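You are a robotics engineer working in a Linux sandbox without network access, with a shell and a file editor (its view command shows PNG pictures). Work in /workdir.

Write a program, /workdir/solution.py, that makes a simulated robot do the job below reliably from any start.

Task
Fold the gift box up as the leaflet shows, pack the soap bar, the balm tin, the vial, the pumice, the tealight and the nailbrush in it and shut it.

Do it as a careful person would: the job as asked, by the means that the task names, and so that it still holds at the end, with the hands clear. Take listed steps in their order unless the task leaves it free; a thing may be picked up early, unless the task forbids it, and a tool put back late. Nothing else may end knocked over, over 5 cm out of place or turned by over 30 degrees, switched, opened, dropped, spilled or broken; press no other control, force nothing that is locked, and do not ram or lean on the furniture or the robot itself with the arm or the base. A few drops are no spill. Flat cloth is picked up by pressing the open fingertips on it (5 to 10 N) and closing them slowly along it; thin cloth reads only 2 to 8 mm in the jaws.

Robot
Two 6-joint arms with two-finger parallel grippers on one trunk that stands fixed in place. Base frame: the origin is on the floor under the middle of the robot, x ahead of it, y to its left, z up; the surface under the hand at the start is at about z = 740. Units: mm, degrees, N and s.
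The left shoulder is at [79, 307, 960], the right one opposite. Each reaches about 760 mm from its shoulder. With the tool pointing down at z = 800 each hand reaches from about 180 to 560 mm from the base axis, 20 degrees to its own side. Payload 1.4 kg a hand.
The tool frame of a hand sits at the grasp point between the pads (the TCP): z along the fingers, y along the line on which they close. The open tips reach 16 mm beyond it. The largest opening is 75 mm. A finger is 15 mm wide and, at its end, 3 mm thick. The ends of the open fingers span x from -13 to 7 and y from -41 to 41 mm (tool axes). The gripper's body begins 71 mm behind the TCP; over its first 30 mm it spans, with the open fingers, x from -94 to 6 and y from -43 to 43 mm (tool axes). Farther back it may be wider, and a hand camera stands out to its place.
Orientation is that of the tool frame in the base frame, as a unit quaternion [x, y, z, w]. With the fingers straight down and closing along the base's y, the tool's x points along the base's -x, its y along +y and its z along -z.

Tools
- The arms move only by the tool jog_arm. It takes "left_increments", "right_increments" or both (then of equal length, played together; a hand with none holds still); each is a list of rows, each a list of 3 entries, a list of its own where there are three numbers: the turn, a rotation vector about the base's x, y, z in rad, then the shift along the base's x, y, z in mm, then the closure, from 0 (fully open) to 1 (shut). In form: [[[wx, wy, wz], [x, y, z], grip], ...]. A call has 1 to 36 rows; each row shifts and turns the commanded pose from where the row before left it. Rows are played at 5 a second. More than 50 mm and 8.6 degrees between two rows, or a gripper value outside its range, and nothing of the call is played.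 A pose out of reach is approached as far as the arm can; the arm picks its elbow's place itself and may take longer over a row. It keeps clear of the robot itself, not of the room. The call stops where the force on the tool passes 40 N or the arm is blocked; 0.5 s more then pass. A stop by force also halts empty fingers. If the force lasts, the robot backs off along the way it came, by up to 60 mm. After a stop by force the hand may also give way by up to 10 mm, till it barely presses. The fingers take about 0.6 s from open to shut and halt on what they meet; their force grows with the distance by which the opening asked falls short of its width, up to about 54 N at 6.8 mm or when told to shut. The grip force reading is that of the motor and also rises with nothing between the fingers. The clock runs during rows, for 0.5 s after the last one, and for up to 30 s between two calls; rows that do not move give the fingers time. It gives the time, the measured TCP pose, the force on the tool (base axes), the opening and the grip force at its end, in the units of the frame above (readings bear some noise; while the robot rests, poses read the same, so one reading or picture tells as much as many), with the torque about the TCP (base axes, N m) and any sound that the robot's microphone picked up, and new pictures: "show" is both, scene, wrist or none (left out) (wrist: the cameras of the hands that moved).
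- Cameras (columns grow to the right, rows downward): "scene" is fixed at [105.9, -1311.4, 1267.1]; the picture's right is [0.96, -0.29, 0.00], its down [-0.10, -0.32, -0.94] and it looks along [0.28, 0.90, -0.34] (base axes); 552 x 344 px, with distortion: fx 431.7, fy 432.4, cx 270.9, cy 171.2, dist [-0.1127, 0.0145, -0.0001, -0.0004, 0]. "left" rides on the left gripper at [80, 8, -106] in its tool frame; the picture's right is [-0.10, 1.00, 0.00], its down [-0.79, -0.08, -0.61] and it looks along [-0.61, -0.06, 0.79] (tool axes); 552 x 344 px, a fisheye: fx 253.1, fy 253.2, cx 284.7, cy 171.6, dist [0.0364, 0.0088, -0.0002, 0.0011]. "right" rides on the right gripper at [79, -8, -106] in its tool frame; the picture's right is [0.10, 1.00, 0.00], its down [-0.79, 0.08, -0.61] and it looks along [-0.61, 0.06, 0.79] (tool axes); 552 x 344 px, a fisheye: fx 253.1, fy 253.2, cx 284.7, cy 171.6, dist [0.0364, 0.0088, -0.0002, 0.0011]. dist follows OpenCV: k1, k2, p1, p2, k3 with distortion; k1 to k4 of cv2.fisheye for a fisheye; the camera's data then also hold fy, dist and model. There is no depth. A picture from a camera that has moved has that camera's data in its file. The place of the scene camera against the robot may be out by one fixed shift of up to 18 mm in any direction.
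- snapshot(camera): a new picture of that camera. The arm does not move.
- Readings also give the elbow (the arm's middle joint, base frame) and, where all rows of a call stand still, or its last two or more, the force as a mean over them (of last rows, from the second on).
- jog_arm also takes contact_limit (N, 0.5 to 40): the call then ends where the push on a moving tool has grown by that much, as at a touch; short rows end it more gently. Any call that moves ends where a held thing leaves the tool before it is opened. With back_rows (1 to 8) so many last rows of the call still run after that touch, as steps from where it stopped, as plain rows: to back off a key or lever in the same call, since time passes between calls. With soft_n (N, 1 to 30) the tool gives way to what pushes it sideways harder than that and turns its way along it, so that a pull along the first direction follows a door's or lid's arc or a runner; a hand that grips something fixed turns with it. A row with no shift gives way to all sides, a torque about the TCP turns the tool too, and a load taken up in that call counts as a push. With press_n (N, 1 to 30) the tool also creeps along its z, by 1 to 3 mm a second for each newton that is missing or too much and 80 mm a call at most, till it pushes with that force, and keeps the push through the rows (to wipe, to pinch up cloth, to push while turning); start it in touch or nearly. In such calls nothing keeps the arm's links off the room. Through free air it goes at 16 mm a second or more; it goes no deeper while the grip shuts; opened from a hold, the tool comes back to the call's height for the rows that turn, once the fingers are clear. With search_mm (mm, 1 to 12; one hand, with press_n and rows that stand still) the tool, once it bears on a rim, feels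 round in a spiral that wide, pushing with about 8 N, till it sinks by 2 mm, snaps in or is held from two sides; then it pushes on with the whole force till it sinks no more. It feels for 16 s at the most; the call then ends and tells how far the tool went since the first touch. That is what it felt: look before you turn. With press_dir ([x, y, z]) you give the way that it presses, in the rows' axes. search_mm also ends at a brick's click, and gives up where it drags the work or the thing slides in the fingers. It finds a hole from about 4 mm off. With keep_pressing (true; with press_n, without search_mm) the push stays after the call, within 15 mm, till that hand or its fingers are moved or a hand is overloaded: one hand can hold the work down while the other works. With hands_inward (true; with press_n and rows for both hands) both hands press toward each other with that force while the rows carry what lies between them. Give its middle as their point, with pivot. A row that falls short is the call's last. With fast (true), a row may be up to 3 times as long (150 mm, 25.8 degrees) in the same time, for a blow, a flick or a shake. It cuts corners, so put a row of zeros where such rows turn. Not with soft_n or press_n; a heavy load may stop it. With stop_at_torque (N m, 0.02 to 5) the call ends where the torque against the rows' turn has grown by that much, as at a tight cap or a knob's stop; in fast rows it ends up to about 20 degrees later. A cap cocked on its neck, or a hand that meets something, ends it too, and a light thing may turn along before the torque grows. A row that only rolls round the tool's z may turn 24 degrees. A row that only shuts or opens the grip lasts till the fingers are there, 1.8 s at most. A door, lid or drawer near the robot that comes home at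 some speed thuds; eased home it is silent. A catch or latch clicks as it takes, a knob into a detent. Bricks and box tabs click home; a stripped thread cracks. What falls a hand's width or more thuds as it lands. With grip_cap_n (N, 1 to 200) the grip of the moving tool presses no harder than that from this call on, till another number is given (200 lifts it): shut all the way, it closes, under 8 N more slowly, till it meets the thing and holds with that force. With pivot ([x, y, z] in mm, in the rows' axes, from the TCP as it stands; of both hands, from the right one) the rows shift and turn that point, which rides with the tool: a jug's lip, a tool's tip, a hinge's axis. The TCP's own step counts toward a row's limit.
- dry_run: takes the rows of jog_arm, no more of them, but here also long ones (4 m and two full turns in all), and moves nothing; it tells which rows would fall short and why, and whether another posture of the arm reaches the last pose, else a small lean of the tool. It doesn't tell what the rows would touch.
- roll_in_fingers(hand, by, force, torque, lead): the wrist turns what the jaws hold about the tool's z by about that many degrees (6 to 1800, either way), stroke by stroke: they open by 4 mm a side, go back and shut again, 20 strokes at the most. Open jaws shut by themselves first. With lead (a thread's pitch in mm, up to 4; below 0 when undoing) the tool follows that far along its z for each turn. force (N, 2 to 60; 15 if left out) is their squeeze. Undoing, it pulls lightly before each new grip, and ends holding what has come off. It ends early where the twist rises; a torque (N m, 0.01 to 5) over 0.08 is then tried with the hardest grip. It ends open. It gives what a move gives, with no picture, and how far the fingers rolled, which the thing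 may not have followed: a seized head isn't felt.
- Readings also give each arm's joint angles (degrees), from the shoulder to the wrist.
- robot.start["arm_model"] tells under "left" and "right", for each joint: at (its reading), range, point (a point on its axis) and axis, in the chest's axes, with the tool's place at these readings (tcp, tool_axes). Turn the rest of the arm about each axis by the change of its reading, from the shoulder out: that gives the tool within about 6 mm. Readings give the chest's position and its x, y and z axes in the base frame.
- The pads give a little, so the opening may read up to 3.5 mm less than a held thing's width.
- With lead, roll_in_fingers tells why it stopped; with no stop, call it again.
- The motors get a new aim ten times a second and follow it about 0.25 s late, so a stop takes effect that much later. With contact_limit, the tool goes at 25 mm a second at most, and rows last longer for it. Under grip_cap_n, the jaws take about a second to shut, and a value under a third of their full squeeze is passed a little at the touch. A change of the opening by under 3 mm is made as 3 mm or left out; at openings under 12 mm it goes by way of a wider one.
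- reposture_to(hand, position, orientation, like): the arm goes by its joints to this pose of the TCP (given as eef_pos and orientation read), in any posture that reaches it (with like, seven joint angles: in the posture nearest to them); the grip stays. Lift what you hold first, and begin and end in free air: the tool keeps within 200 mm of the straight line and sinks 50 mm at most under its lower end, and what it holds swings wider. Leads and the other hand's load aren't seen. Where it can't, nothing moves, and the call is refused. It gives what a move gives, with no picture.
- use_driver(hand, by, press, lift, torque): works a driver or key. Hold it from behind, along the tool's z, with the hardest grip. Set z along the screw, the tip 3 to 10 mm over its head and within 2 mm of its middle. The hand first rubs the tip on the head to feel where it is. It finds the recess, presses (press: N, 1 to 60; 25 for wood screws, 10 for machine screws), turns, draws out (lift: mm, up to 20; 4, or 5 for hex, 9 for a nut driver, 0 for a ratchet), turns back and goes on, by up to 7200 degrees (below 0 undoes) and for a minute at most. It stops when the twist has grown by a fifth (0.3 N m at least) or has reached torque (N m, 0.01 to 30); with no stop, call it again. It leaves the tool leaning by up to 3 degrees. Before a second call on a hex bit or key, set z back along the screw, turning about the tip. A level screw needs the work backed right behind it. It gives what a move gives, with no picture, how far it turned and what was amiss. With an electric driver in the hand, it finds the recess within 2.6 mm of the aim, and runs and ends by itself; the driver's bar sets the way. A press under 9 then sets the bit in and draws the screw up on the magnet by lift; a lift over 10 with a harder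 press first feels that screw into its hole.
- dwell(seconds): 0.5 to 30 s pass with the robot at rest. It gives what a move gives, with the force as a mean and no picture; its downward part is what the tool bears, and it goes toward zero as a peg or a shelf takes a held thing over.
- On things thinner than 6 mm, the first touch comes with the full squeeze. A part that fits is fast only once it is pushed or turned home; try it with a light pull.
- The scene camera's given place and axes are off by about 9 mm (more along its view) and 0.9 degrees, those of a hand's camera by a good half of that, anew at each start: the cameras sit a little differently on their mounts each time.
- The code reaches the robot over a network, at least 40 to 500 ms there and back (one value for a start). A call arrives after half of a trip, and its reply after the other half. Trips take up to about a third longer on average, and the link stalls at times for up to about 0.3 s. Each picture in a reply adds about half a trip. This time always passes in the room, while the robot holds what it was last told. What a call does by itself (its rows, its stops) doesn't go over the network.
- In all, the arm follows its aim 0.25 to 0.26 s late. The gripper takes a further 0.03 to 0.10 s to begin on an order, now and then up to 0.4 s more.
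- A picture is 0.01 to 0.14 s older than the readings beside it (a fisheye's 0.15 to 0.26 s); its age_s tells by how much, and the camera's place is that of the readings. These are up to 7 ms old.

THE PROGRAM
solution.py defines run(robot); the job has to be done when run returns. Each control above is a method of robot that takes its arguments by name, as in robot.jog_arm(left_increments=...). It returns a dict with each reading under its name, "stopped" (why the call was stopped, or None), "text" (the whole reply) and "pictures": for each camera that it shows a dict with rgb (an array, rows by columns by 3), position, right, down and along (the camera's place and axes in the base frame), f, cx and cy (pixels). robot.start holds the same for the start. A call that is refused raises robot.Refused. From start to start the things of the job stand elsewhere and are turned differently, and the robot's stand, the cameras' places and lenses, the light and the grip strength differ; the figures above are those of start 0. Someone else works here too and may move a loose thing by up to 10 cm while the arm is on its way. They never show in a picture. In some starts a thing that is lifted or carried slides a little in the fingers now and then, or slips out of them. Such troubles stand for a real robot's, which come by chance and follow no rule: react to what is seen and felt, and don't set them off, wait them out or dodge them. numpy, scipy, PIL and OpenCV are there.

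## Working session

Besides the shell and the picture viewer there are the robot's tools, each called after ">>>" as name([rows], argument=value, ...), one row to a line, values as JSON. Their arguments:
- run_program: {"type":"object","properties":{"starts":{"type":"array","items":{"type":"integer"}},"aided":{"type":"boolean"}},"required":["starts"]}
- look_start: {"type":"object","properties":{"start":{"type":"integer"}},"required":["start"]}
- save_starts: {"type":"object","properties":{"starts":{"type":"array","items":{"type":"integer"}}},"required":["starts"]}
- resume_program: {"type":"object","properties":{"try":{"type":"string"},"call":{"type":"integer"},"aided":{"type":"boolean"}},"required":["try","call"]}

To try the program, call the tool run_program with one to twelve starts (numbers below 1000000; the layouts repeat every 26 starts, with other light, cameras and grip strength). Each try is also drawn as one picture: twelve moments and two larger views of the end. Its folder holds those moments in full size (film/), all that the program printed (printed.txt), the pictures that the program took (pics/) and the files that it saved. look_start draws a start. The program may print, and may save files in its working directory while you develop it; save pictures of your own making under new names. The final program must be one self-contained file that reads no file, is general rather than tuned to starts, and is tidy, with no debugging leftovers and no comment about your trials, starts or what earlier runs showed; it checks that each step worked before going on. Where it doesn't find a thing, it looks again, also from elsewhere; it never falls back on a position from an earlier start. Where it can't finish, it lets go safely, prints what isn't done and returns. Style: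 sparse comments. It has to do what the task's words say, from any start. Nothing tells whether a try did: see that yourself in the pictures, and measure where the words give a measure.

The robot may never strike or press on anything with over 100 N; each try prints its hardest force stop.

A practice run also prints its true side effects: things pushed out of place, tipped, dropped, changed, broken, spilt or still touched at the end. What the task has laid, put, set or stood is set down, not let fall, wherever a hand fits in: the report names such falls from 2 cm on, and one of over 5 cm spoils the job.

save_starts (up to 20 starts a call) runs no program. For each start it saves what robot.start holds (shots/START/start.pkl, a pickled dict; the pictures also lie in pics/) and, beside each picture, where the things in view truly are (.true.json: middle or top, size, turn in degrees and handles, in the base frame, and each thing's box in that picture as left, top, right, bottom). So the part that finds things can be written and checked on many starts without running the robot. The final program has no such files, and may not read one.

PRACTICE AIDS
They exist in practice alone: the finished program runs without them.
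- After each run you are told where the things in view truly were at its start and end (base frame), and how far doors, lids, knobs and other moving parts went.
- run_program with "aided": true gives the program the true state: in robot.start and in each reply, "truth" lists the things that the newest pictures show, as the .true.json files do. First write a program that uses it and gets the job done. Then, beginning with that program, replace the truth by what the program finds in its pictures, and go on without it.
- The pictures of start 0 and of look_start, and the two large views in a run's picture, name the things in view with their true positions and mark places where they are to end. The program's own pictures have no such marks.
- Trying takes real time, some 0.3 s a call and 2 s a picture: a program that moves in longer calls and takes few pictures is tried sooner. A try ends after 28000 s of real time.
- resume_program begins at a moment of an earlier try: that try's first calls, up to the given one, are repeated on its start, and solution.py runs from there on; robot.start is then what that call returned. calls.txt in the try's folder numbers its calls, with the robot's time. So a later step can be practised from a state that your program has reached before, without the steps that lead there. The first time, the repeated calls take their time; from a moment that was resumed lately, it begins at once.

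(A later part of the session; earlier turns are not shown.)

```bash
cd /workdir && ls . src dev runs && wc -l src/* && cat src/a_geom.py src/b_arm.py src/c_box.py
```

```text
.:
dev
pics
runs
shots
solution.py
src
start0
tmp

dev:
__pycache__
build.py
cal1.pkl
cam.py
devtools.py
e0.py
e1.py
e2.py
e3.py
e4.py
e5.py
e6.py
flatfit.py
g1.py
g2.py
ghost.py
kin.py
lay.py
layouts.pkl
lib.py
mont.py
p1.py
rig.py
t1.py
t10.py
t11.py
t2.py
t3.py
t4.py
t5.py
t6.py
t7.py
t8.py
t9.py
truth.py

runs:
003_start0
004_start16
005_start0
006_start1
007_start1
008_start1
009_start1
010_start1
011_start1
012_start1
013_start1
014_start1
015_start1
016_start1
017_start1
018_start1
019_start1
020_start1
021_start1
022_start1
023_start1
024_start1
025_start1

src:
a_geom.py
b_arm.py
c_box.py
d_see.py
e_cell.py
f_moves.py
g_fold.py
  119 src/a_geom.py
  107 src/b_arm.py
   72 src/c_box.py
  179 src/d_see.py
  149 src/e_cell.py
  275 src/f_moves.py
  321 src/g_fold.py
 1222 total
from collections import namedtuple
from itertools import islice

import cv2
import numpy as np
from scipy import ndimage
from scipy.spatial.transform import Rotation

# ---------------------------------------------------------------- geometry

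TABLE = 740.0
DOWN = np.diag([-1.0, 1.0, -1.0])
HANDS = ("left", "right")


class Trouble(Exception):
    """A step that could not be done."""


def vec(*a):
    return np.array(a, float)


def unit(v):
    return v / (np.linalg.norm(v, axis=-1, keepdims=True) + 1e-12)


def skew(a):
    return np.array([[0, -a[2], a[1]], [a[2], 0, -a[0]], [-a[1], a[0], 0]])


def turn(axis, deg):
    k, t = skew(axis), np.radians(deg)
    return np.eye(3) + np.sin(t) * k + (1 - np.cos(t)) * k @ k


def spin(v):
    """Rotation matrix of a rotation vector in degrees."""
    n = np.linalg.norm(v)
    return turn(v / n, n) if n > 1e-9 else np.eye(3)


def spin_of(R):
    return np.degrees(Rotation.from_matrix(R).as_rotvec())


def rx(deg):
    return turn((1, 0, 0), deg)


def ry(deg):
    return turn((0, 1, 0), deg)


def rz(deg):
    return turn((0, 0, 1), deg)


def sin(deg):
    return np.sin(np.radians(deg))


def cos(deg):
    return np.cos(np.radians(deg))


def heading(v):
    return np.degrees(np.arctan2(v[1], v[0]))


def wrap(deg, period=360):
    return (deg + period / 2) % period - period / 2


def slopes(f, x, step=1e-3):
    y = f(x)
    return np.array([(f(x + step * e) - y) / step for e in np.eye(len(x))]).T


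def sample(img, uv):
    return ndimage.map_coordinates(img, [uv[..., 1], uv[..., 0]], order=1, mode="nearest")


class Picture:
    """One picture with its lens; points are given in the camera's axes."""

    def __init__(self, data):
        self.rgb = np.asarray(data["rgb"]).astype(np.float32)
        self.fisheye = data.get("model") == "fisheye"
        self.k = np.asarray(data.get("dist", np.zeros(5)), float)
        self.f = vec(data["f"], data.get("fy", data["f"]))
        self.c = vec(data["cx"], data["cy"])
        self.place = np.array(data["position"], float)
        self.axes = Rotation.from_matrix(np.array([data["right"], data["down"], data["along"]]).T).as_matrix()
        self.size = vec(*self.rgb.shape[1::-1])

    def stretch(self, t):
        k = self.k
        if self.fisheye:
            return 1 + t ** 2 * (k[0] + t ** 2 * (k[1] + t ** 2 * (k[2] + t ** 2 * k[3])))
        return 1 + t ** 2 * (k[0] + t ** 2 * k[1])

    def pixels(self, X):
        r = np.hypot(X[..., 0], X[..., 1]) + 1e-9
        t = np.arctan2(r, X[..., 2]) if self.fisheye else np.minimum(r / np.maximum(X[..., 2], 1e-3), 1.5)
        return X[..., :2] * (t * self.stretch(t) / r)[..., None] * self.f + self.c

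    def rays(self, uv):
        xy = (np.asarray(uv, float) - self.c) / self.f
        r = np.linalg.norm(xy, axis=-1, keepdims=True) + 1e-9
        t = r
        for _ in range(12):
            t = r / self.stretch(t)
        t = t if self.fisheye else np.arctan(t)
        return np.concatenate([xy / r * np.sin(t), np.cos(t)], axis=-1)

    def holds(self, uv, rim=4):
        inside = np.all((uv > rim) & (uv < self.size - 1 - rim), axis=-1)
        return inside & (np.linalg.norm(uv - self.c, axis=-1) < 285 - rim) if self.fisheye else inside


# ---------------------------------------------------------------- arms

WORK = vec(380, 0, TABLE)
# What differs between an arm's readings and its true pose: joint zeros, sag of the wrist,
# turn and shift of its foot, turn and shift of its camera.
ARM_SPREAD = np.r_[0.5, 1.2, 1.2, 3.5, 1.5, 3.0, 0.1, 0.2, [0.9] * 3, [9.0] * 3, [0.4] * 3, [6.0] * 3]
BACKLASH = vec(0.1, 0, 0, 0, 0.07, 0.04)
FRICTION = vec(0.15, 0.3, 0.25, 0.25, 0.28, 0.2)
STIFFNESS = vec(80, 80, 80, 10, 10, 10)


class Arm:
    def __init__(self, name, start):
        model, chest = start["arm_model"][name], np.array(start["chest position"])
        self.name, self.side = name, 1 if name == "left" else -1
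        self.used = [i for i, a in enumerate(model["axis"]) if np.linalg.norm(a) > 0.5]
        self.zero = np.array(model["at"])[self.used]
        self.low, self.high = np.array(model["range"])[self.used].T
        self.points = np.array(model["point"])[self.used] + chest
        self.axes = unit(np.array(model["axis"])[self.used])
        self.p0 = np.array(start[name + "_eef_pos"], float)
        self.R0 = Rotation.from_matrix(np.array(model["tool_axes"]).T).as_matrix()
        self.cross = [(skew(a), skew(a) @ skew(a)) for a in self.axes]
        along = unit(vec(-0.6093, -0.0596 * self.side, 0.7907))
        right = unit(np.cross(np.cross(along, vec(-0.0975 * self.side, 0.9952, 0)), along))
        self.mount = vec(79.7, 7.8 * self.side, -106.5), np.array([right, np.cross(along, right), along]).T
        self.errors = np.zeros(len(ARM_SPREAD))
        self.q, self.trend = self.zero.copy(), np.zeros(6)
        self.goal, self.trim, self.bias = self.q.copy(), np.zeros(6), np.zeros(6)
        self.sent = self.chain(self.q)[:2]
        self.grip, self.width, self.exit = 0.0, 75.0, []

    def chain(self, q):
        """Tool pose, joint points and joint axes as the readings have them."""
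        R, t, points, axes = np.eye(3), np.zeros(3), np.zeros((6, 3)), np.zeros((6, 3))
        angles = np.radians(q - self.zero)
        for j, (k, kk) in enumerate(self.cross):
            points[j], axes[j] = R @ self.points[j] + t, R @ self.axes[j]
            R = R @ (np.eye(3) + np.sin(angles[j]) * k + (1 - np.cos(angles[j])) * kk)
            t = points[j] - R @ self.points[j]
        return R @ self.p0 + t, R @ self.R0, points, axes

    def true_chain(self, q, errors=None):
        e = self.errors if errors is None else errors
        p, R, points, axes = self.chain(q)
        lever = p + R @ (-40, 0, -100) - points[3:5]
        load = 0.011 * (lever[:, 0] * axes[3:5, 1] - lever[:, 1] * axes[3:5, 0])
        q = q + e[:6]
        q[3:5] += (0.2 + e[6:8]) * load
        p, R, points, axes = self.chain(q)
        Q = spin(e[8:11])
        shift = WORK - Q @ WORK + e[11:14]
        return Q @ p + shift, Q @ R, points @ Q.T + shift, axes @ Q.T

    def pose(self, errors=None):
        return self.true_chain(self.q - BACKLASH * self.trend, errors)[:2]

    def camera_on_tool(self, e):
        return self.mount[0] + e[3:], spin(e[:3]) @ self.mount[1]

    def camera(self, errors=None):
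        e = self.errors if errors is None else errors
        (p, R), (mp, mR) = self.pose(e), self.camera_on_tool(e[14:])
        return p + R @ mp, R @ mR

    def room(self, q):
        return min((q - self.low).min(), (self.high - q).min(), q[2] - 24, 65 - abs(q[4] - 90))

    def solve(self, p, R, q=None, chain=None):
        """Joint angles for a true pose and their least distance from a limit (below 0: no reach)."""
        if q is None:
            out = heading(p - self.points[0])
            roll = wrap(heading(-R[:, 0]) - out)
            q = vec(out * self.axes[0][2], 30, 95, 35, 90, 0)
            q[5] = np.clip(roll * np.sign(self.chain(q)[3][5, 2]), -110, 110)
        for _ in range(30):
            pp, RR, points, axes = (chain or self.true_chain)(q)
            miss = np.r_[p - pp, 3.5 * spin_of(R @ RR.T)]
            if miss @ miss < 0.01:
                return q, self.room(q)
            J = np.vstack([np.radians(np.cross(axes, pp - points)).T, 3.5 * axes.T])
            step = J.T @ np.linalg.solve(J @ J.T + 0.01 * np.eye(6), miss)
            q = q + step * min(1, 25 / np.abs(step).max())
        return q, -100.0

    def strain(self, q, point, push):
        """How far the joints' aims must lead for a point of the tool to push with that force."""
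        p, R, points, axes = self.true_chain(q)
        return np.degrees(np.cross(axes, p + R @ point - points) @ push / 1000 / STIFFNESS)

    def pushing(self, point):
        """The force that the joints' lag tells at a point of the tool."""
        p, R, points, axes = self.true_chain(self.q)
        torque = np.radians(self.goal + self.bias + self.trim - FRICTION * self.trend - self.q) * STIFFNESS
        weight = 1 / (FRICTION * STIFFNESS)
        return np.linalg.lstsq(weight[:, None] * np.cross(axes, p + R @ point - points) / 1000, weight * torque, rcond=None)[0]

    def read(self, reply):
        q = np.array(reply[self.name + "_joint angles"], float)[self.used]
        p, _, points, axes = self.chain(q)
        J = np.radians(np.cross(axes, p - points)).T
        q = q + J.T @ np.linalg.solve(J @ J.T + 25 * np.eye(3), np.array(reply[self.name + "_eef_pos"]) - p)
        self.trend = np.clip(self.trend + (q - self.q) / 0.15, -1, 1)
        self.q, self.width = q, reply[self.name + "_grip_width"]
        self.force = np.array(reply.get(self.name + "_mean force", reply[self.name + "_contact_force"]), float)


# ---------------------------------------------------------------- the box
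# Box frame: origin on the table under the middle of the floor, u toward the lid, v to the left.

CARD = 3.0


def mirrored(half):
    return half + [(u, -v) for u, v in half[::-1]]


def make_panels():
    """name: (parent, point on the crease, axis that folds it up, outline when flat)."""
    panels = {
        "floor": (None, (0, 0), (1, 0), mirrored([(-76.6, 106.4), (76.6, 106.4)])),
        "front": ("floor", (-76.6, 0), (0, 1), mirrored([(-125.7, 108.3), (-76.6, 108.3)])),
        "top": ("front", (-125.7, 0), (0, 1), mirrored([(-132.4, 104), (-125.7, 104)])),
        "inner": ("top", (-132.4, 0), (0, 1), mirrored(
            [(-180.5, 41), (-183.4, 43), (-183.4, 74), (-180.5, 76), (-180.5, 101.2), (-132.4, 104)])),
        "back": ("floor", (76.6, 0), (0, -1), mirrored([(76.6, 106.4), (126, 106.4)])),
        "lid": ("back", (126, 0), (0, -1), mirrored([(126, 101.7), (269.5, 101.7)])),
        "flap": ("lid", (269.5, 0), (0, -1), mirrored([(269.5, 97.2), (310.7, 85)])),
    }
    for s, tag in ((1, "L"), (-1, "R")):
        for name, parent, point, axis, outline in (
            ("side", "floor", (0, 106.4), (s, 0), [(-73.2, 106.4), (-73.2, 155.8), (73.2, 155.8), (73.2, 106.4)]),
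            ("fear", "side" + tag, (-73.2, 0), (0, 1),
             [(-133.6, 109.7), (-133.6, 144), (-113.7, 153.9), (-73.2, 153.9), (-73.2, 109.7)]),
            ("bear", "side" + tag, (73.2, 0), (0, -1),
             [(73.2, 109.7), (73.2, 153.8), (111, 153.8), (131, 143.7), (131, 109.7)]),
            ("wing", "lid", (0, 101.7), (s, 0),
             [(133.5, 101.7), (134.3, 107.4), (140.4, 118.7), (152.1, 128.6), (165.7, 136.7), (179, 142.9),
              (247.8, 142.9), (263.6, 101.7)]),
        ):
            panels[name + tag] = (parent, (point[0], s * point[1]), axis, [(u, s * v) for u, v in outline][::s])
    return {n: (p, vec(*pt, CARD / 2), vec(*ax, 0), np.array(o, float)) for n, (p, pt, ax, o) in panels.items()}


PANELS = make_panels()
CREASES = list(PANELS)[1:]


def fold_frames(angles):
    """For each panel the (R, t) that takes its flat place to its folded one."""
    frames = {"floor": (np.eye(3), np.zeros(3))}
    for name in CREASES:
        parent, point, axis, _ = PANELS[name]
        (R, t), Q = frames[parent], turn(axis, angles[name])
        frames[name] = R @ Q, t + R @ (point - Q @ point)
    return frames


def on_panel(angles, name, u, v, w=CARD / 2):
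    R, t = fold_frames(angles)[name]
    return R @ vec(u, v, w) + t


def hull_lines(outline):
    hull = cv2.convexHull(outline.astype(np.float32))[:, 0].astype(float)
    along = unit(np.roll(hull, -1, 0) - hull)
    out = np.c_[along[:, 1], -along[:, 0]]
    return out, (hull * out).sum(1)


HULLS = {name: hull_lines(panel[3]) for name, panel in PANELS.items()}


def outside(name, uv):
    """How far flat points lie outside a panel's hull."""
    out, reach = HULLS[name]
    return (uv @ out.T - reach).max(-1)
```

```bash
cd /workdir && cat src/d_see.py src/e_cell.py
```

```text
# ---------------------------------------------------------------- seeing the box


def make_rim():
    """Points along the card's cut edges: panel, flat place, outward direction."""
    rim = []
    for name, (_, _, _, outline) in PANELS.items():
        centre = outline.mean(0)
        for a, b in zip(outline, np.roll(outline, -1, 0)):
            length = np.linalg.norm(b - a)
            if length < 8:
                continue
            out = vec(a[1] - b[1], b[0] - a[0]) / length
            out *= np.sign(out @ (a - centre))
            for t in np.linspace(3 / length, 1 - 3 / length, max(2, int(length / 5))):
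                p = a + t * (b - a)
                joined = any(outside(n, p + 0.5 * out) < 0 for n in PANELS if n != name)
                rim.append((list(PANELS).index(name), *p, *out, joined))
    return np.array(rim)


RIM = make_rim()


def hits(frames, eye, rays):
    """Distance along each ray to each panel (inf where it passes)."""
    far = np.full((len(PANELS), len(rays)), np.inf)
    for k, name in enumerate(PANELS):
        R, t = frames[name]
        o, d = (eye - t) @ R, rays @ R
        s = (CARD / 2 - o[2]) / np.where(np.abs(d[:, 2]) < 1e-6, 1e-6, d[:, 2])
        ok = (s > 0) & (outside(name, o[:2] + s[:, None] * d[:, :2]) < 0.5)
        far[k, ok] = s[ok]
    return far


def tints(rgb):
    level = rgb.mean(-1) + 20
    r, g, b = np.moveaxis(rgb, -1, 0)
    return (r - g) / level, (b - g) / level


def is_card(rgb):
    red, blue = tints(rgb)
    return (red > 0.012) & (blue > -0.3 * red - 0.035) & (blue < red + 0.03) & (rgb.max(-1) > 105)


def is_table(rgb):
    red, blue = tints(rgb)
    return (blue - red > 0.13) & (red < -0.04) & (rgb.max(-1) > 60)


def best_step(profile, allowed, s):
    """Where along each profile the allowed fall is steepest, and how steep."""
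    fall = profile[:, 4:-8] - profile[:, 8:-4]
    j = np.where(allowed, fall, 0).argmax(1)
    i, k = np.arange(len(j)), np.clip(j, 1, fall.shape[1] - 2)
    a, b, c = fall[i, k - 1], fall[i, k], fall[i, k + 1]
    part = np.clip(0.5 * (a - c) / np.minimum(a - 2 * b + c, -1e-6), -1, 1)
    return s[6:-6][k] + 0.5 * part, np.where(allowed[i, j] & (j == k), b, 0)


def rim_points(frames, chosen, face=0.0):
    R = np.array([frames[n][0] for n in PANELS])[chosen[:, 0].astype(int)]
    t = np.array([frames[n][1] for n in PANELS])[chosen[:, 0].astype(int)]
    flat = np.c_[chosen[:, 1:3], CARD / 2 + face + np.zeros(len(chosen))]
    return np.einsum("nij,nj->ni", R, flat) + t, R


def find_rim(pic, eye, axes, angles, reach):
    """Match the box's outline against the table; eye and axes are the camera's, in the box frame."""
    frames = fold_frames(angles)
    P, R = rim_points(frames, RIM)
    out = np.einsum("nij,nj->ni", R[:, :, :2], RIM[:, 3:5])
    along = np.cross(R[:, :, 2], out)
    away = unit(np.cross(along, P - eye))
    away *= np.sign((away * out).sum(1) + 1e-9)[:, None]
    face = CARD / 2 * np.sign((away * R[:, :, 2]).sum(1))
    P = P + face[:, None] * R[:, :, 2]
    dist = np.linalg.norm(P - eye, axis=1)
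    uv = pic.pixels((P - eye) @ axes)
    clear = np.isinf(hits(frames, eye, unit(P + away * (1 + 0.008 * dist[:, None]) - eye)).min(0))
    keep = clear & pic.holds(uv) & (((P - eye) @ axes)[:, 2] > 10)
    P, uv, along, away = P[keep], uv[keep], along[keep], away[keep]
    t = unit(pic.pixels((P + along - eye) @ axes) - uv)
    n = np.c_[-t[:, 1], t[:, 0]]
    n *= np.sign(((pic.pixels((P + away - eye) @ axes) - uv) * n).sum(1))[:, None]
    s = np.arange(-reach - 3, reach + 3.01, 0.5)
    line = uv[:, None] + s[:, None] * n[:, None]
    rgb = np.stack([sum(sample(pic.rgb[..., c], line + k * t[:, None]) for k in (-1, 1)) / 2 for c in range(3)], -1)
    allowed = is_card(rgb[:, :-12]) & is_table(rgb[:, 12:])
    shift, steep = best_step(rgb[..., 0] - 0.7 * rgb[..., 2], allowed, s)
    found = uv + shift[:, None] * n
    good = (steep > 8) & pic.holds(found)
    backed = is_card(rgb[:, 0]) | is_table(rgb[:, -1])
    return RIM[keep][good], face[keep][good], found[good], n[good], RIM[keep][backed, 0]


def fit_box(pic, eye, axes, cover, angles, loose):
    """Fit the camera's pose in the box frame (prior covariance cover) and the loose creases (name: spread)."""
    names = list(loose)
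    prior = np.zeros((6 + len(names),) * 2)
    prior[:6, :6] = np.linalg.inv(cover)
    prior[6:, 6:] = np.diag([loose[n] ** -2.0 for n in names])
    x, info = np.zeros(len(prior)), prior

    def state(x):
        return eye + x[3:6], spin(x[:3]) @ axes, {**angles, **{n: angles[n] + d for n, d in zip(names, x[6:])}}

    spread = np.sqrt(np.trace(cover[3:, 3:])) * pic.f[0] / np.linalg.norm(eye) + 5 * np.sqrt(np.trace(cover[:3, :3]))
    reach = float(np.clip(1.5 * spread + max([0, *loose.values()]), 6, 45))
    for reach in [round(reach * 0.6 ** k) for k in range(6) if reach * 0.6 ** k > 3.5] + [3, 3]:
        rim, face, found, n, tried = find_rim(pic, *state(x), reach)
        if len(rim) < 10:
            return None

        def miss(x):
            e, A, a = state(x)
            return ((pic.pixels((rim_points(fold_frames(a), rim, face)[0] - e) @ A) - found) * n).sum(1)

        J = slopes(miss, x)
        for _ in range(3):
            r = miss(x)
            w = 1 / (1 + (6 * r / reach) ** 2) / (reach / 3) ** 2
            info = J.T @ (w[:, None] * J) + prior
            x = x - np.linalg.solve(info, J.T @ (w * r) + prior @ x)
    close = np.abs(miss(x)) < 1.2
    after = np.linalg.inv(info)
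    return dict(x=x[:6], cover=after[:6, :6], angles=state(x)[2], count=close.sum(), share=close.sum() / len(tried),
                spread=dict(zip(names, np.sqrt(np.diag(after)[6:]))), state=state(x), found=found[close],
                seen={name: int((rim[close, 0] == k).sum()) for k, name in enumerate(PANELS)})


def make_finger_rim():
    """Outline of an open finger as its own camera sees it: place, direction, way out in the picture."""
    rim = []
    for s in (1, -1):
        for a, b, count, out in (((7, 40.6, 14), (7, 45.8, -14), 9, (s, 0)), ((7, 50.3, -24), (7, 63.1, -55), 8, (s, 0)),
                                 ((7, 38.4, 14.5), (7, 38.9, 14.5), 2, (0, -1)), ((3, 38.3, 16), (-6, 38.3, 16), 3, (-s, 0)),
                                 ((-11, 38.65, 13), (-40, 40.5, -17), 8, (-s, 0))):
            a, b = vec(*a) * (1, s, 1), vec(*b) * (1, s, 1)
            rim += [np.r_[a + t * (b - a), unit(b - a), out] for t in np.linspace(0, 1, count)]
    return np.array(rim)


FINGER_RIM = make_finger_rim()


def fit_fingers(pic, arm):
    """How the hand's camera sits, from the open fingers: (values, information) or None."""
    def pixels(x, P):
        p, R = arm.camera_on_tool(x)
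        return pic.pixels((P - p) @ R)

    P, bright = FINGER_RIM[:, :3], pic.rgb.max(-1)
    x, prior = np.zeros(6), np.diag(ARM_SPREAD[14:] ** -2.0)
    for reach in (16, 10, 6, 3, 3, 2):
        uv = pixels(x, P)
        t = unit(pixels(x, P + FINGER_RIM[:, 3:6]) - uv)
        n = np.c_[-t[:, 1], t[:, 0]]
        n *= np.sign((n * FINGER_RIM[:, 6:]).sum(1))[:, None]
        s = np.arange(-reach - 3, reach + 3.01, 0.5)
        v = sample(bright, uv[:, None] + s[:, None] * n[:, None])
        shift, steep = best_step(-v, (v[:, :-12] < 125) & (v[:, 12:] > v[:, :-12] + 35), s)
        good = steep > 15
        found = uv + shift[:, None] * n

        def miss(x):
            return ((pixels(x, P) - found) * n).sum(1)[good]

        J = slopes(miss, x)
        for _ in range(4):
            r = miss(x)
            w = 1 / (1 + (4 * r / reach) ** 2) / (reach / 3) ** 2
            info = J.T @ (w[:, None] * J)
            x = x - np.linalg.solve(info + prior, J.T @ (w * r) + prior @ x)
    return (x, info + prior) if (np.abs(miss(x)) < 1).sum() > 40 else None


# ---------------------------------------------------------------- robot and belief

TIP = vec(-0.5, 0, 16)
# A point of the tool at a place in the box frame, with the tool's axes, its closure, its push and the creases' angles then.
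Aim = namedtuple("Aim", "at R point grip push shape", defaults=(TIP, None, np.zeros(3), None))
ONE_VIEW = np.diag(np.r_[[0.15] * 3, [0.7] * 3] ** 2)


class Cell:
    """The two arms, and a Gaussian belief about their errors and the box's place."""

    def __init__(self, robot):
        self.robot, self.reply = robot, robot.start
        self.arms = {h: Arm(h, robot.start) for h in HANDS}
        self.left, self.right = self.arms["left"], self.arms["right"]
        for arm in self.arms.values():
            arm.read(robot.start)
        self.box = vec(0, 0, 0)
        self.angles = dict.fromkeys(CREASES, 0.0)
        self.cover = np.diag(np.r_[ARM_SPREAD, ARM_SPREAD, 12, 12, 3] ** 2)
        self.sounds = []

    def other(self, arm):
        return self.right if arm is self.left else self.left

    def part(self, arm):
        return np.arange(len(ARM_SPREAD)) + (0 if arm is self.left else len(ARM_SPREAD))

    def to_world(self, p, R=np.eye(3)):
        B = rz(self.box[2])
        return B @ p + vec(*self.box[:2], TABLE), B @ R

    def to_box(self, p, R=np.eye(3), box=None):
        box = self.box if box is None else box
        B = rz(-box[2])
        return B @ (p - vec(*box[:2], TABLE)), B @ R

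    def correct(self, index, H, cover, x, after):
        """Take in a fit that moved H @ state (prior covariance cover) by x and left the covariance after."""
        gain = self.cover[:, index] @ H.T @ np.linalg.inv(cover)
        step = gain @ x
        self.cover = self.cover - gain @ (cover - after) @ gain.T
        for arm in self.arms.values():
            arm.errors = arm.errors + step[self.part(arm)]
        self.box = self.box + step[-3:]

    def learn_mount(self, arm, pic):
        fit = fit_fingers(pic, arm)
        if fit:
            index = self.part(arm)[14:]
            cover = self.cover[np.ix_(index, index)]
            H, noise = np.eye(6), np.linalg.inv(fit[1]) + np.diag([0.05] * 3 + [0.3] * 3) ** 2
            K = cover @ np.linalg.inv(cover + noise)
            self.correct(index, H, cover, K @ (fit[0] - arm.errors[14:]), cover - K @ cover)
        return fit is not None

    def may_have_moved(self, mm, deg):
        self.cover[-3:, -3:] += np.diag([mm, mm, deg]) ** 2

    def see_box(self, arm, pic, loose=None):
        """Update the belief from a hand picture; None if the box is not as expected."""
        index = np.r_[self.part(arm), -3, -2, -1]
        x0 = np.r_[arm.errors, self.box]
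        eye, axes = self.to_box(*arm.camera())

        def view(x):
            e, A = self.to_box(*arm.camera(x[:-3]), x[-3:])
            return np.r_[spin_of(A @ axes.T), e - eye]

        H = slopes(view, x0)
        cover = H @ self.cover[np.ix_(index, index)] @ H.T + ONE_VIEW
        fit = fit_box(pic, eye, axes, cover, self.angles, loose or {})
        self.last_fit = fit
        if not fit or fit["count"] < 30 or fit["share"] < 0.45 or fit["x"] @ np.linalg.solve(cover, fit["x"]) > 45:
            return None
        self.correct(index, H, cover, fit["x"], fit["cover"])
        self.angles = fit["angles"]
        return fit

    def take(self, reply):
        self.reply = reply
        for arm in self.arms.values():
            arm.read(reply)
            if reply["stopped"] or any(k.startswith(arm.name + " hand out of reach") for k in reply):
                arm.goal, arm.trim, arm.bias, arm.sent = arm.q.copy(), np.zeros(6), np.zeros(6), arm.chain(arm.q)[:2]
        return reply

    def play(self, tracks, rest=0, show=None, **options):
        """Play joint tracks {arm: [(q, grip, bias), ...]} together, one entry a row."""
        count = max(len(t) for t in tracks.values()) + rest
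        for first in range(0, count, 36):
            call = dict(options)
            for arm, track in tracks.items():
                rows = []
                for k in range(first, min(count, first + 36)):
                    q, arm.grip, arm.bias = track[min(k, len(track) - 1)] if track else (arm.goal, arm.grip, arm.bias)
                    arm.trim = np.clip(arm.trim + q - arm.goal, np.minimum(arm.trim, -FRICTION), np.maximum(arm.trim, FRICTION))
                    arm.goal = q
                    p, R = arm.chain(q + arm.trim + arm.bias)[:2]
                    rows.append([np.radians(spin_of(R @ arm.sent[1].T)).tolist(), (p - arm.sent[0]).tolist(), float(arm.grip)])
                    arm.sent = p, R
                call[arm.name + "_increments"] = rows
            if show and first + 36 >= count:
                call["show"] = show
            reply = self.take(self.robot.jog_arm(**call))
            if reply["stopped"]:
                break
        return reply

    def tool_pose(self, aim):
        return self.to_world(aim.at - aim.R @ aim.point, aim.R)

    def joints(self, arm, aim, near=None):
        q, room = arm.solve(*self.tool_pose(aim), near)
        if room < 1:
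            raise Trouble(f"the {arm.name} hand cannot reach {aim.at.round()} of the box")
        return q

    def sweep(self, plans, step):
        """Joint tracks along straight lines through each arm's aims, in step with each other."""
        tracks = {arm: [(arm.goal, arm.grip, arm.bias)] for arm in plans}
        for aims in zip(*plans.values()):
            legs, size = [], 0
            for arm, aim in zip(plans, aims):
                q, grip, bias = tracks[arm][-1]
                p, R = self.to_box(*arm.true_chain(q)[:2])
                wide = 0 if aim.grip is None else aim.grip - grip
                point = aim.point + (0, 37.5 * wide * np.sign(aim.point[1]), 0)
                p, w = p + R @ point, spin_of(aim.R @ R.T)
                lead = arm.strain(self.joints(arm, aim, q), aim.point, rz(self.box[2]) @ aim.push) - bias
                size = max(size, np.linalg.norm(aim.at - p) / step, np.linalg.norm(w) / min(6.0, step), np.abs(lead).max() / 1.5)
                legs.append((arm, aim, p, R, point, w, grip, wide, bias, lead))
            for arm, aim, p, R, point, w, grip, wide, bias, lead in legs:
                for t in np.linspace(0, 1, int(size) + 2)[1:]:
                    between = Aim(p + t * (aim.at - p), spin(t * w) @ R, point + t * (aim.point - point))
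                    tracks[arm].append((self.joints(arm, between, tracks[arm][-1][0]), grip + t * wide, bias + t * lead))
        return {arm: track[1:] for arm, track in tracks.items()}

    def settle(self, *arms, within=1.2):
        """Work off what the soft joints leave between goal and reading."""
        for _ in range(3):
            off = [a for a in arms if np.linalg.norm(a.chain(a.q)[0] - a.chain(a.goal)[0]) > within]
            if not off:
                break
            for arm in off:
                arm.trim = np.clip(arm.trim + 0.9 * (arm.goal - arm.q), -2, 2)
            self.play({arm: [] for arm in off}, rest=1)
```

```bash
cd /workdir && cat src/f_moves.py
```

```text
# ---------------------------------------------------------------- keeping clear


def make_hand():
    """Balls that cover a hand: place in the tool frame, radius, and the finger that carries each (or 0)."""
    balls = []
    for s in (1, -1):
        for h, t in ((2, 3.2), (14, 5.5), (28, 8.3), (42, 13.5), (56, 19), (68, 24)):
            balls += [(7 - t / 2, s * t / 2, 16 - h, t / 2, s), (-h / 2, s * t / 3, 16 - h, 1 + t / 3, s),
                      (-5 - h, s * t / 4, 16 - h, 1 + t / 3, s)]
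    balls += [(x, y, -86, 19, 0) for x in (-79, -44, -9) for y in (-28, 0, 28)]
    balls += [(-79, y, -60, 16, 0) for y in (-10, 10)]
    balls += [(x, y, -115, 16, 0) for x in (-66, -22) for y in (-47, 47)]
    return np.array(balls + [(-44, 0, -125, 36, 0), (-44, 0, -166, 46, 0), (72, 0, -128, 26, 0), (30, 0, -135, 22, 0)], float)


HAND = make_hand()
FINGERS = int(np.count_nonzero(HAND[:, 4]))
LINK_RADII = vec(42, 38, 38, 38, 38, 42)
# Something to stay above: middle, heading, half sizes and top.
Block = namedtuple("Block", "at turn half top")
TRUNK = Block(vec(-145, 0), 0, vec(300, 420), 850)


def tool(yaw, lean_u=0.0, lean_v=0.0):
    """Tool axes: the fingers' slanted edge faces yaw, and the hand leans toward +u and +v by so many degrees."""
    return spin(vec(-lean_v, lean_u, 0)) @ rz(yaw) @ DOWN


def closure(width):
    return 1 - width / 75


def low_corner(R, y=0.0):
    """The lowest point of a fingertip's end."""
    return vec(-0.5 - 7 * np.clip(R[2, 0] / 0.1, -1, 1), y, 16)


def make_skin():
    """Points on the four long edges of the shut fingers, from the middle of their tip."""
    h = np.arange(0, 71, 2.0)
    thick = np.interp(h, (0, 30, 40, 71), (3, 8.3, 12.8, 25.6))
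    return np.concatenate([np.c_[x, s * thick, -h] for s in (1, -1) for x in (7.5 + 0 * h, -7.5 - h)])


FINGER_SKIN = make_skin()


def by_cost(*ranges):
    """All combinations of (values, best, cost per unit), the cheapest first."""
    grid = np.array(np.meshgrid(*[r[0] for r in ranges], indexing="ij"), float).reshape(len(ranges), -1).T
    cost = sum(((grid[:, k] - best) * weight) ** 2 for k, (_, best, weight) in enumerate(ranges))
    return grid[np.argsort(cost, kind="stable")]


def gap_between(a, b):
    return (np.linalg.norm(a[:, None, :3] - b[None, :, :3], axis=2) - a[:, None, 3] - b[None, :, 3]).min()


class Mover(Cell):
    """Chooses poses that are in reach and clear, and travels between them."""

    def __init__(self, robot):
        super().__init__(robot)
        self.blocks = {"trunk": TRUNK}
        self.holder = None

    def balls(self, arm, q=None, grip=None, chain=None):
        p, R, points, _ = (chain or arm.true_chain)(arm.goal if q is None else q)
        local = HAND[:, :3] + np.outer(HAND[:, 4], (0, 37.5 * (1 - (arm.grip if grip is None else grip)), 0))
        links = points[3] + np.linspace(0, 1, len(LINK_RADII))[:, None] * (points[2] - points[3])
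        return np.r_[np.c_[p + local @ R.T, HAND[:, 3]], np.c_[links, LINK_RADII]]

    def gap_to_box(self, balls, angles, skip=()):
        P, gap = (balls[:, :3] - vec(*self.box[:2], TABLE)) @ rz(self.box[2]), np.inf
        for name, (R, t) in fold_frames(angles).items():
            if name not in skip:
                X = (P - t) @ R
                gap = min(gap, (np.hypot(np.maximum(outside(name, X[:, :2]), 0), X[:, 2] - CARD / 2) - balls[:, 3]).min())
        return gap - CARD / 2

    def gap_to_trunk(self, arm, q, grip):
        """The robot keeps its hands 10 mm off its trunk, going by their readings."""
        return self.gap_to_room(self.balls(arm, q, grip, arm.chain) + (0, 0, 0, 11), [TRUNK], -np.inf)

    def gap_to_room(self, balls, blocks=None, floor=TABLE):
        gap = (balls[:, 2] - balls[:, 3]).min() - floor
        for block in blocks or self.blocks.values():
            X = np.abs((balls[:, :2] - block.at) @ rz(block.turn)[:2, :2]) - block.half
            X = np.c_[X, balls[:, 2] - block.top]
            gap = min(gap, (np.linalg.norm(np.maximum(X, 0), axis=1) + np.minimum(X.max(1), 0) - balls[:, 3]).min())
        return gap

    def rate(self, arm, aims, avoid=None, shapes=None, least=-np.inf):
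        """The least room along aims (mm, or like amounts), and the balls that the arm sweeps."""
        q, grip, room, swept = None, arm.grip, np.inf if aims else -np.inf, []
        for aim in aims:
            q, free = arm.solve(*self.tool_pose(aim), q)
            room = min(room, 2.5 * free)
            if room < least:
                break
            grip = grip if aim.grip is None else aim.grip
            balls = self.balls(arm, q, grip)
            lead = arm.strain(q, aim.point, rz(self.box[2]) @ aim.push)
            swept += [balls[9:]] + ([self.balls(arm, q + lead, grip)[FINGERS:]] if aim.push.any() else [])
            room = min(room, 2.5 * arm.room(q + lead), self.gap_to_room(balls[FINGERS:]), 2 + self.gap_to_trunk(arm, q, grip),
                       self.gap_to_room(balls[:FINGERS][HAND[:FINGERS, 2] < -20]),
                       *[self.gap_to_box(balls[FINGERS:], shape) for shape in ([aim.shape or self.angles] + (shapes or []))])
            if avoid is not None:
                room = min(room, *[gap_between(b, avoid) - 10 for b in swept[-2:]])
            if room < least:
                break
        return room, np.concatenate(swept or [np.zeros((0, 4))])

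    def fitting(self, arm, options, make, enough=14, **limits):
        """(room, option, swept balls): first those with room enough, in their order, then the tight ones."""
        tight = []
        for option in options:
            room, swept = self.rate(arm, make(*option), least=2, **limits)
            if room >= enough:
                yield room, option, swept
            elif room >= 2:
                tight.append((room, option, swept))
        yield from sorted(tight, key=lambda t: -t[0])

    def choose(self, arm, options, make, **limits):
        for _, option, _ in self.fitting(arm, options, make, **limits):
            return option
        raise Trouble(f"the {arm.name} hand has no room for its next move")

    def way(self, arm, goal, grip):
        """Joint angles to pass through on a clear way to the goal, or None."""
        others, known = self.balls(self.other(arm)), {}

        def gap(q):
            balls = self.balls(arm, q, grip)
            return min(self.gap_to_room(balls), self.gap_to_box(balls, self.angles), gap_between(balls, others) - 10,
                       self.gap_to_trunk(arm, q, grip) + 8)

        need = np.clip(min(gap(arm.goal), gap(goal)) - 4, -4, 12)

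        def clear(a, b):
            key = a.tobytes() + b.tobytes()
            if key not in known:
                count = int(np.abs((b - a) / (1.5, 1.5, 2, 3, 4, 6)).max()) + 1
                known[key] = all(gap(a + (b - a) * k / count) > need for k in sorted(range(1, count + 1), key=lambda k: k * 7 % count))
            return known[key]

        def asides(q):
            shifts = [vec(arm.side * out, -up, -fold, 0, 0, 0) for out in (0, 20, 45) for up, fold in ((0, 0), (8, 0), (18, 0), (30, -10), (45, -10))]
            return [np.clip(q + d, arm.low + 2, arm.high - 2) for d in shifts]

        def length(path):
            return sum(np.abs((b - a) / (1, 1, 1, 2, 2, 4)).max() for a, b in zip(path, path[1:]))

        paths = sorted(([arm.goal, a, b, goal] for a in asides(arm.goal) for b in asides(goal)), key=length)
        return next((p[1:] for p in paths if clear(p[0], p[1]) and clear(p[2], p[3]) and clear(p[1], p[2])), None)

    def park_pose(self, arm):
        return vec(arm.side * 12, 0, 90, 75, 90, 0)

    def travel(self, arm, goal, grip=None, alone=False, **options):
        """Go through free air to joint angles or an aim, sending the other arm aside if need be."""
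        self.leave(arm)
        if isinstance(goal, Aim):
            goal, grip = self.joints(arm, goal), goal.grip
        grip, other = arm.grip if grip is None else grip, self.other(arm)
        path = self.way(arm, goal, min(grip, arm.grip))
        if path is None and not alone:
            self.park(other)
            path = self.way(arm, goal, min(grip, arm.grip))
        if path is None:
            raise Trouble(f"the {arm.name} hand finds no clear way")
        track, q0 = [], arm.goal
        for q in path:
            poses = [arm.chain(q0 + t * (q - q0))[:2] for t in np.linspace(0, 1, 7)]
            size = max(max(np.linalg.norm(b[0] - a[0]) / 40, np.linalg.norm(spin_of(b[1] @ a[1].T)) / 7.5)
                       for a, b in zip(poses, poses[1:]))
            count = int(np.ceil(6 * size - 1e-6))
            track += [(q0 + (q - q0) * k / count, grip, np.zeros(6)) for k in range(1, count + 1)]
            q0 = q
        return self.run({arm: track or [(goal, grip, np.zeros(6))]}, **{"rest": 1, **options})

    def park(self, arm):
        self.travel(arm, self.park_pose(arm), alone=True)

    def run(self, tracks, **options):
        """Play tracks that must not be stopped."""
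        reply = self.play(tracks, **options)
        if reply["stopped"]:
            raise Trouble("a move was stopped: " + str(reply["stopped"]))
        for key in reply:
            if "out of reach" in key:
                raise Trouble(f"{key}: {reply[key]}")
        return reply

    def move(self, arm, aims, step=12.0, **options):
        return self.together({arm: aims}, step, **options)

    def together(self, plans, step=12.0, **options):
        return self.run(self.sweep(plans, step), **options)

    def insist(self, arm, aims, step, **options):
        """Move through aims although card slides between the pads."""
        for aim in aims:
            for _ in range(3):
                stopped = self.play(self.sweep({arm: [aim]}, step), **options)["stopped"]
                if not stopped:
                    break
                if "held thing" not in stopped:
                    raise Trouble("a move was stopped: " + stopped)

    def leave(self, *arms):
        """Let go of the box."""
        plans = {arm: arm.exit for arm in arms if arm.exit}
        for arm in plans:
            arm.exit, self.holder = [], None if arm is self.holder else self.holder
        if len({len(aims) for aims in plans.values()}) > 1:
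            groups = [{arm: aims} for arm, aims in plans.items()]
        else:
            groups = [plans] if plans else []
        for group in groups:
            self.together({arm: aims[:-1] for arm, aims in group.items()}, rest=2)
            self.together({arm: aims[-1:] for arm, aims in group.items()}, 14)

    def wait(self, seconds):
        return self.take(self.robot.dwell(seconds=seconds))

    def hold_aims(self, arm, force, u, v, yaw, lean_u, lean_v):
        R = tool(arm.side * yaw, lean_u, arm.side * lean_v)
        at, tip = vec(u, v, CARD), low_corner(R)
        return [Aim(at + (0, 0, 62), R, tip, 1.0), Aim(at + (0, 0, 9), R, tip), Aim(at, R, tip, push=vec(0, 0, -3)),
                Aim(at, R, tip, push=vec(0, 0, -force))]

    def prepare(self, arm, options, make, places, force):
        """Bring a hand to the start of its best option while the other presses the box's floor down at one of the places."""
        other, best = self.other(arm), (0, None, None)
        leans = by_cost((range(-80, 81, 20), -20, 0.4), (range(-45, 16, 15), -10, 1), (range(0, 41, 10), 20, 1),
                        (range(len(places)), 0, 15))
        holds = [(*places[int(k)], *o) for *o, k in leans[:200]]
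        if self.holder is other and self.held[:2] in places:
            holds.insert(0, self.held)

        def pressing(*hold):
            down = self.hold_aims(other, force, *hold)
            p, R = self.tool_pose(down[-1])
            fingers = np.c_[p + HAND[:FINGERS, :3] @ R.T, HAND[:FINGERS, 3]]
            return down[::-3] if min(self.gap_to_box(fingers, shape, ("floor",)) for shape in shapes) > 6 else []

        for room, option, swept in islice(self.fitting(arm, options, make), 8):
            shapes = [aim.shape for aim in make(*option) if aim.shape] + [self.angles]
            free, hold, _ = next(self.fitting(other, holds, pressing, 10, avoid=swept, shapes=shapes), (0, None, None))
            best = max(best, (min(room, free), option, hold), key=lambda b: b[0])
            if best[0] >= 10:
                break
        self.note(arm, best)
        room, option, hold = best
        if option is None:
            raise Trouble(f"the {arm.name} hand has no room for its next move")
        if self.holder is not other or hold is not self.held:
            self.leave(other)
        self.travel(arm, make(*option)[0])
        down = self.hold_aims(other, force, *hold)
        if self.holder is None:
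            self.travel(other, down[0], alone=True)
            self.move(other, down[1:2], 16)
        self.move(other, down[3 if self.holder else 2:], 5, rest=1)
        self.holder, self.held, self.pressing = other, hold, down[-1]
        other.exit = [down[2], down[1], down[0]._replace(grip=None)]
        return option

    def note(self, arm, best):
        pass
```

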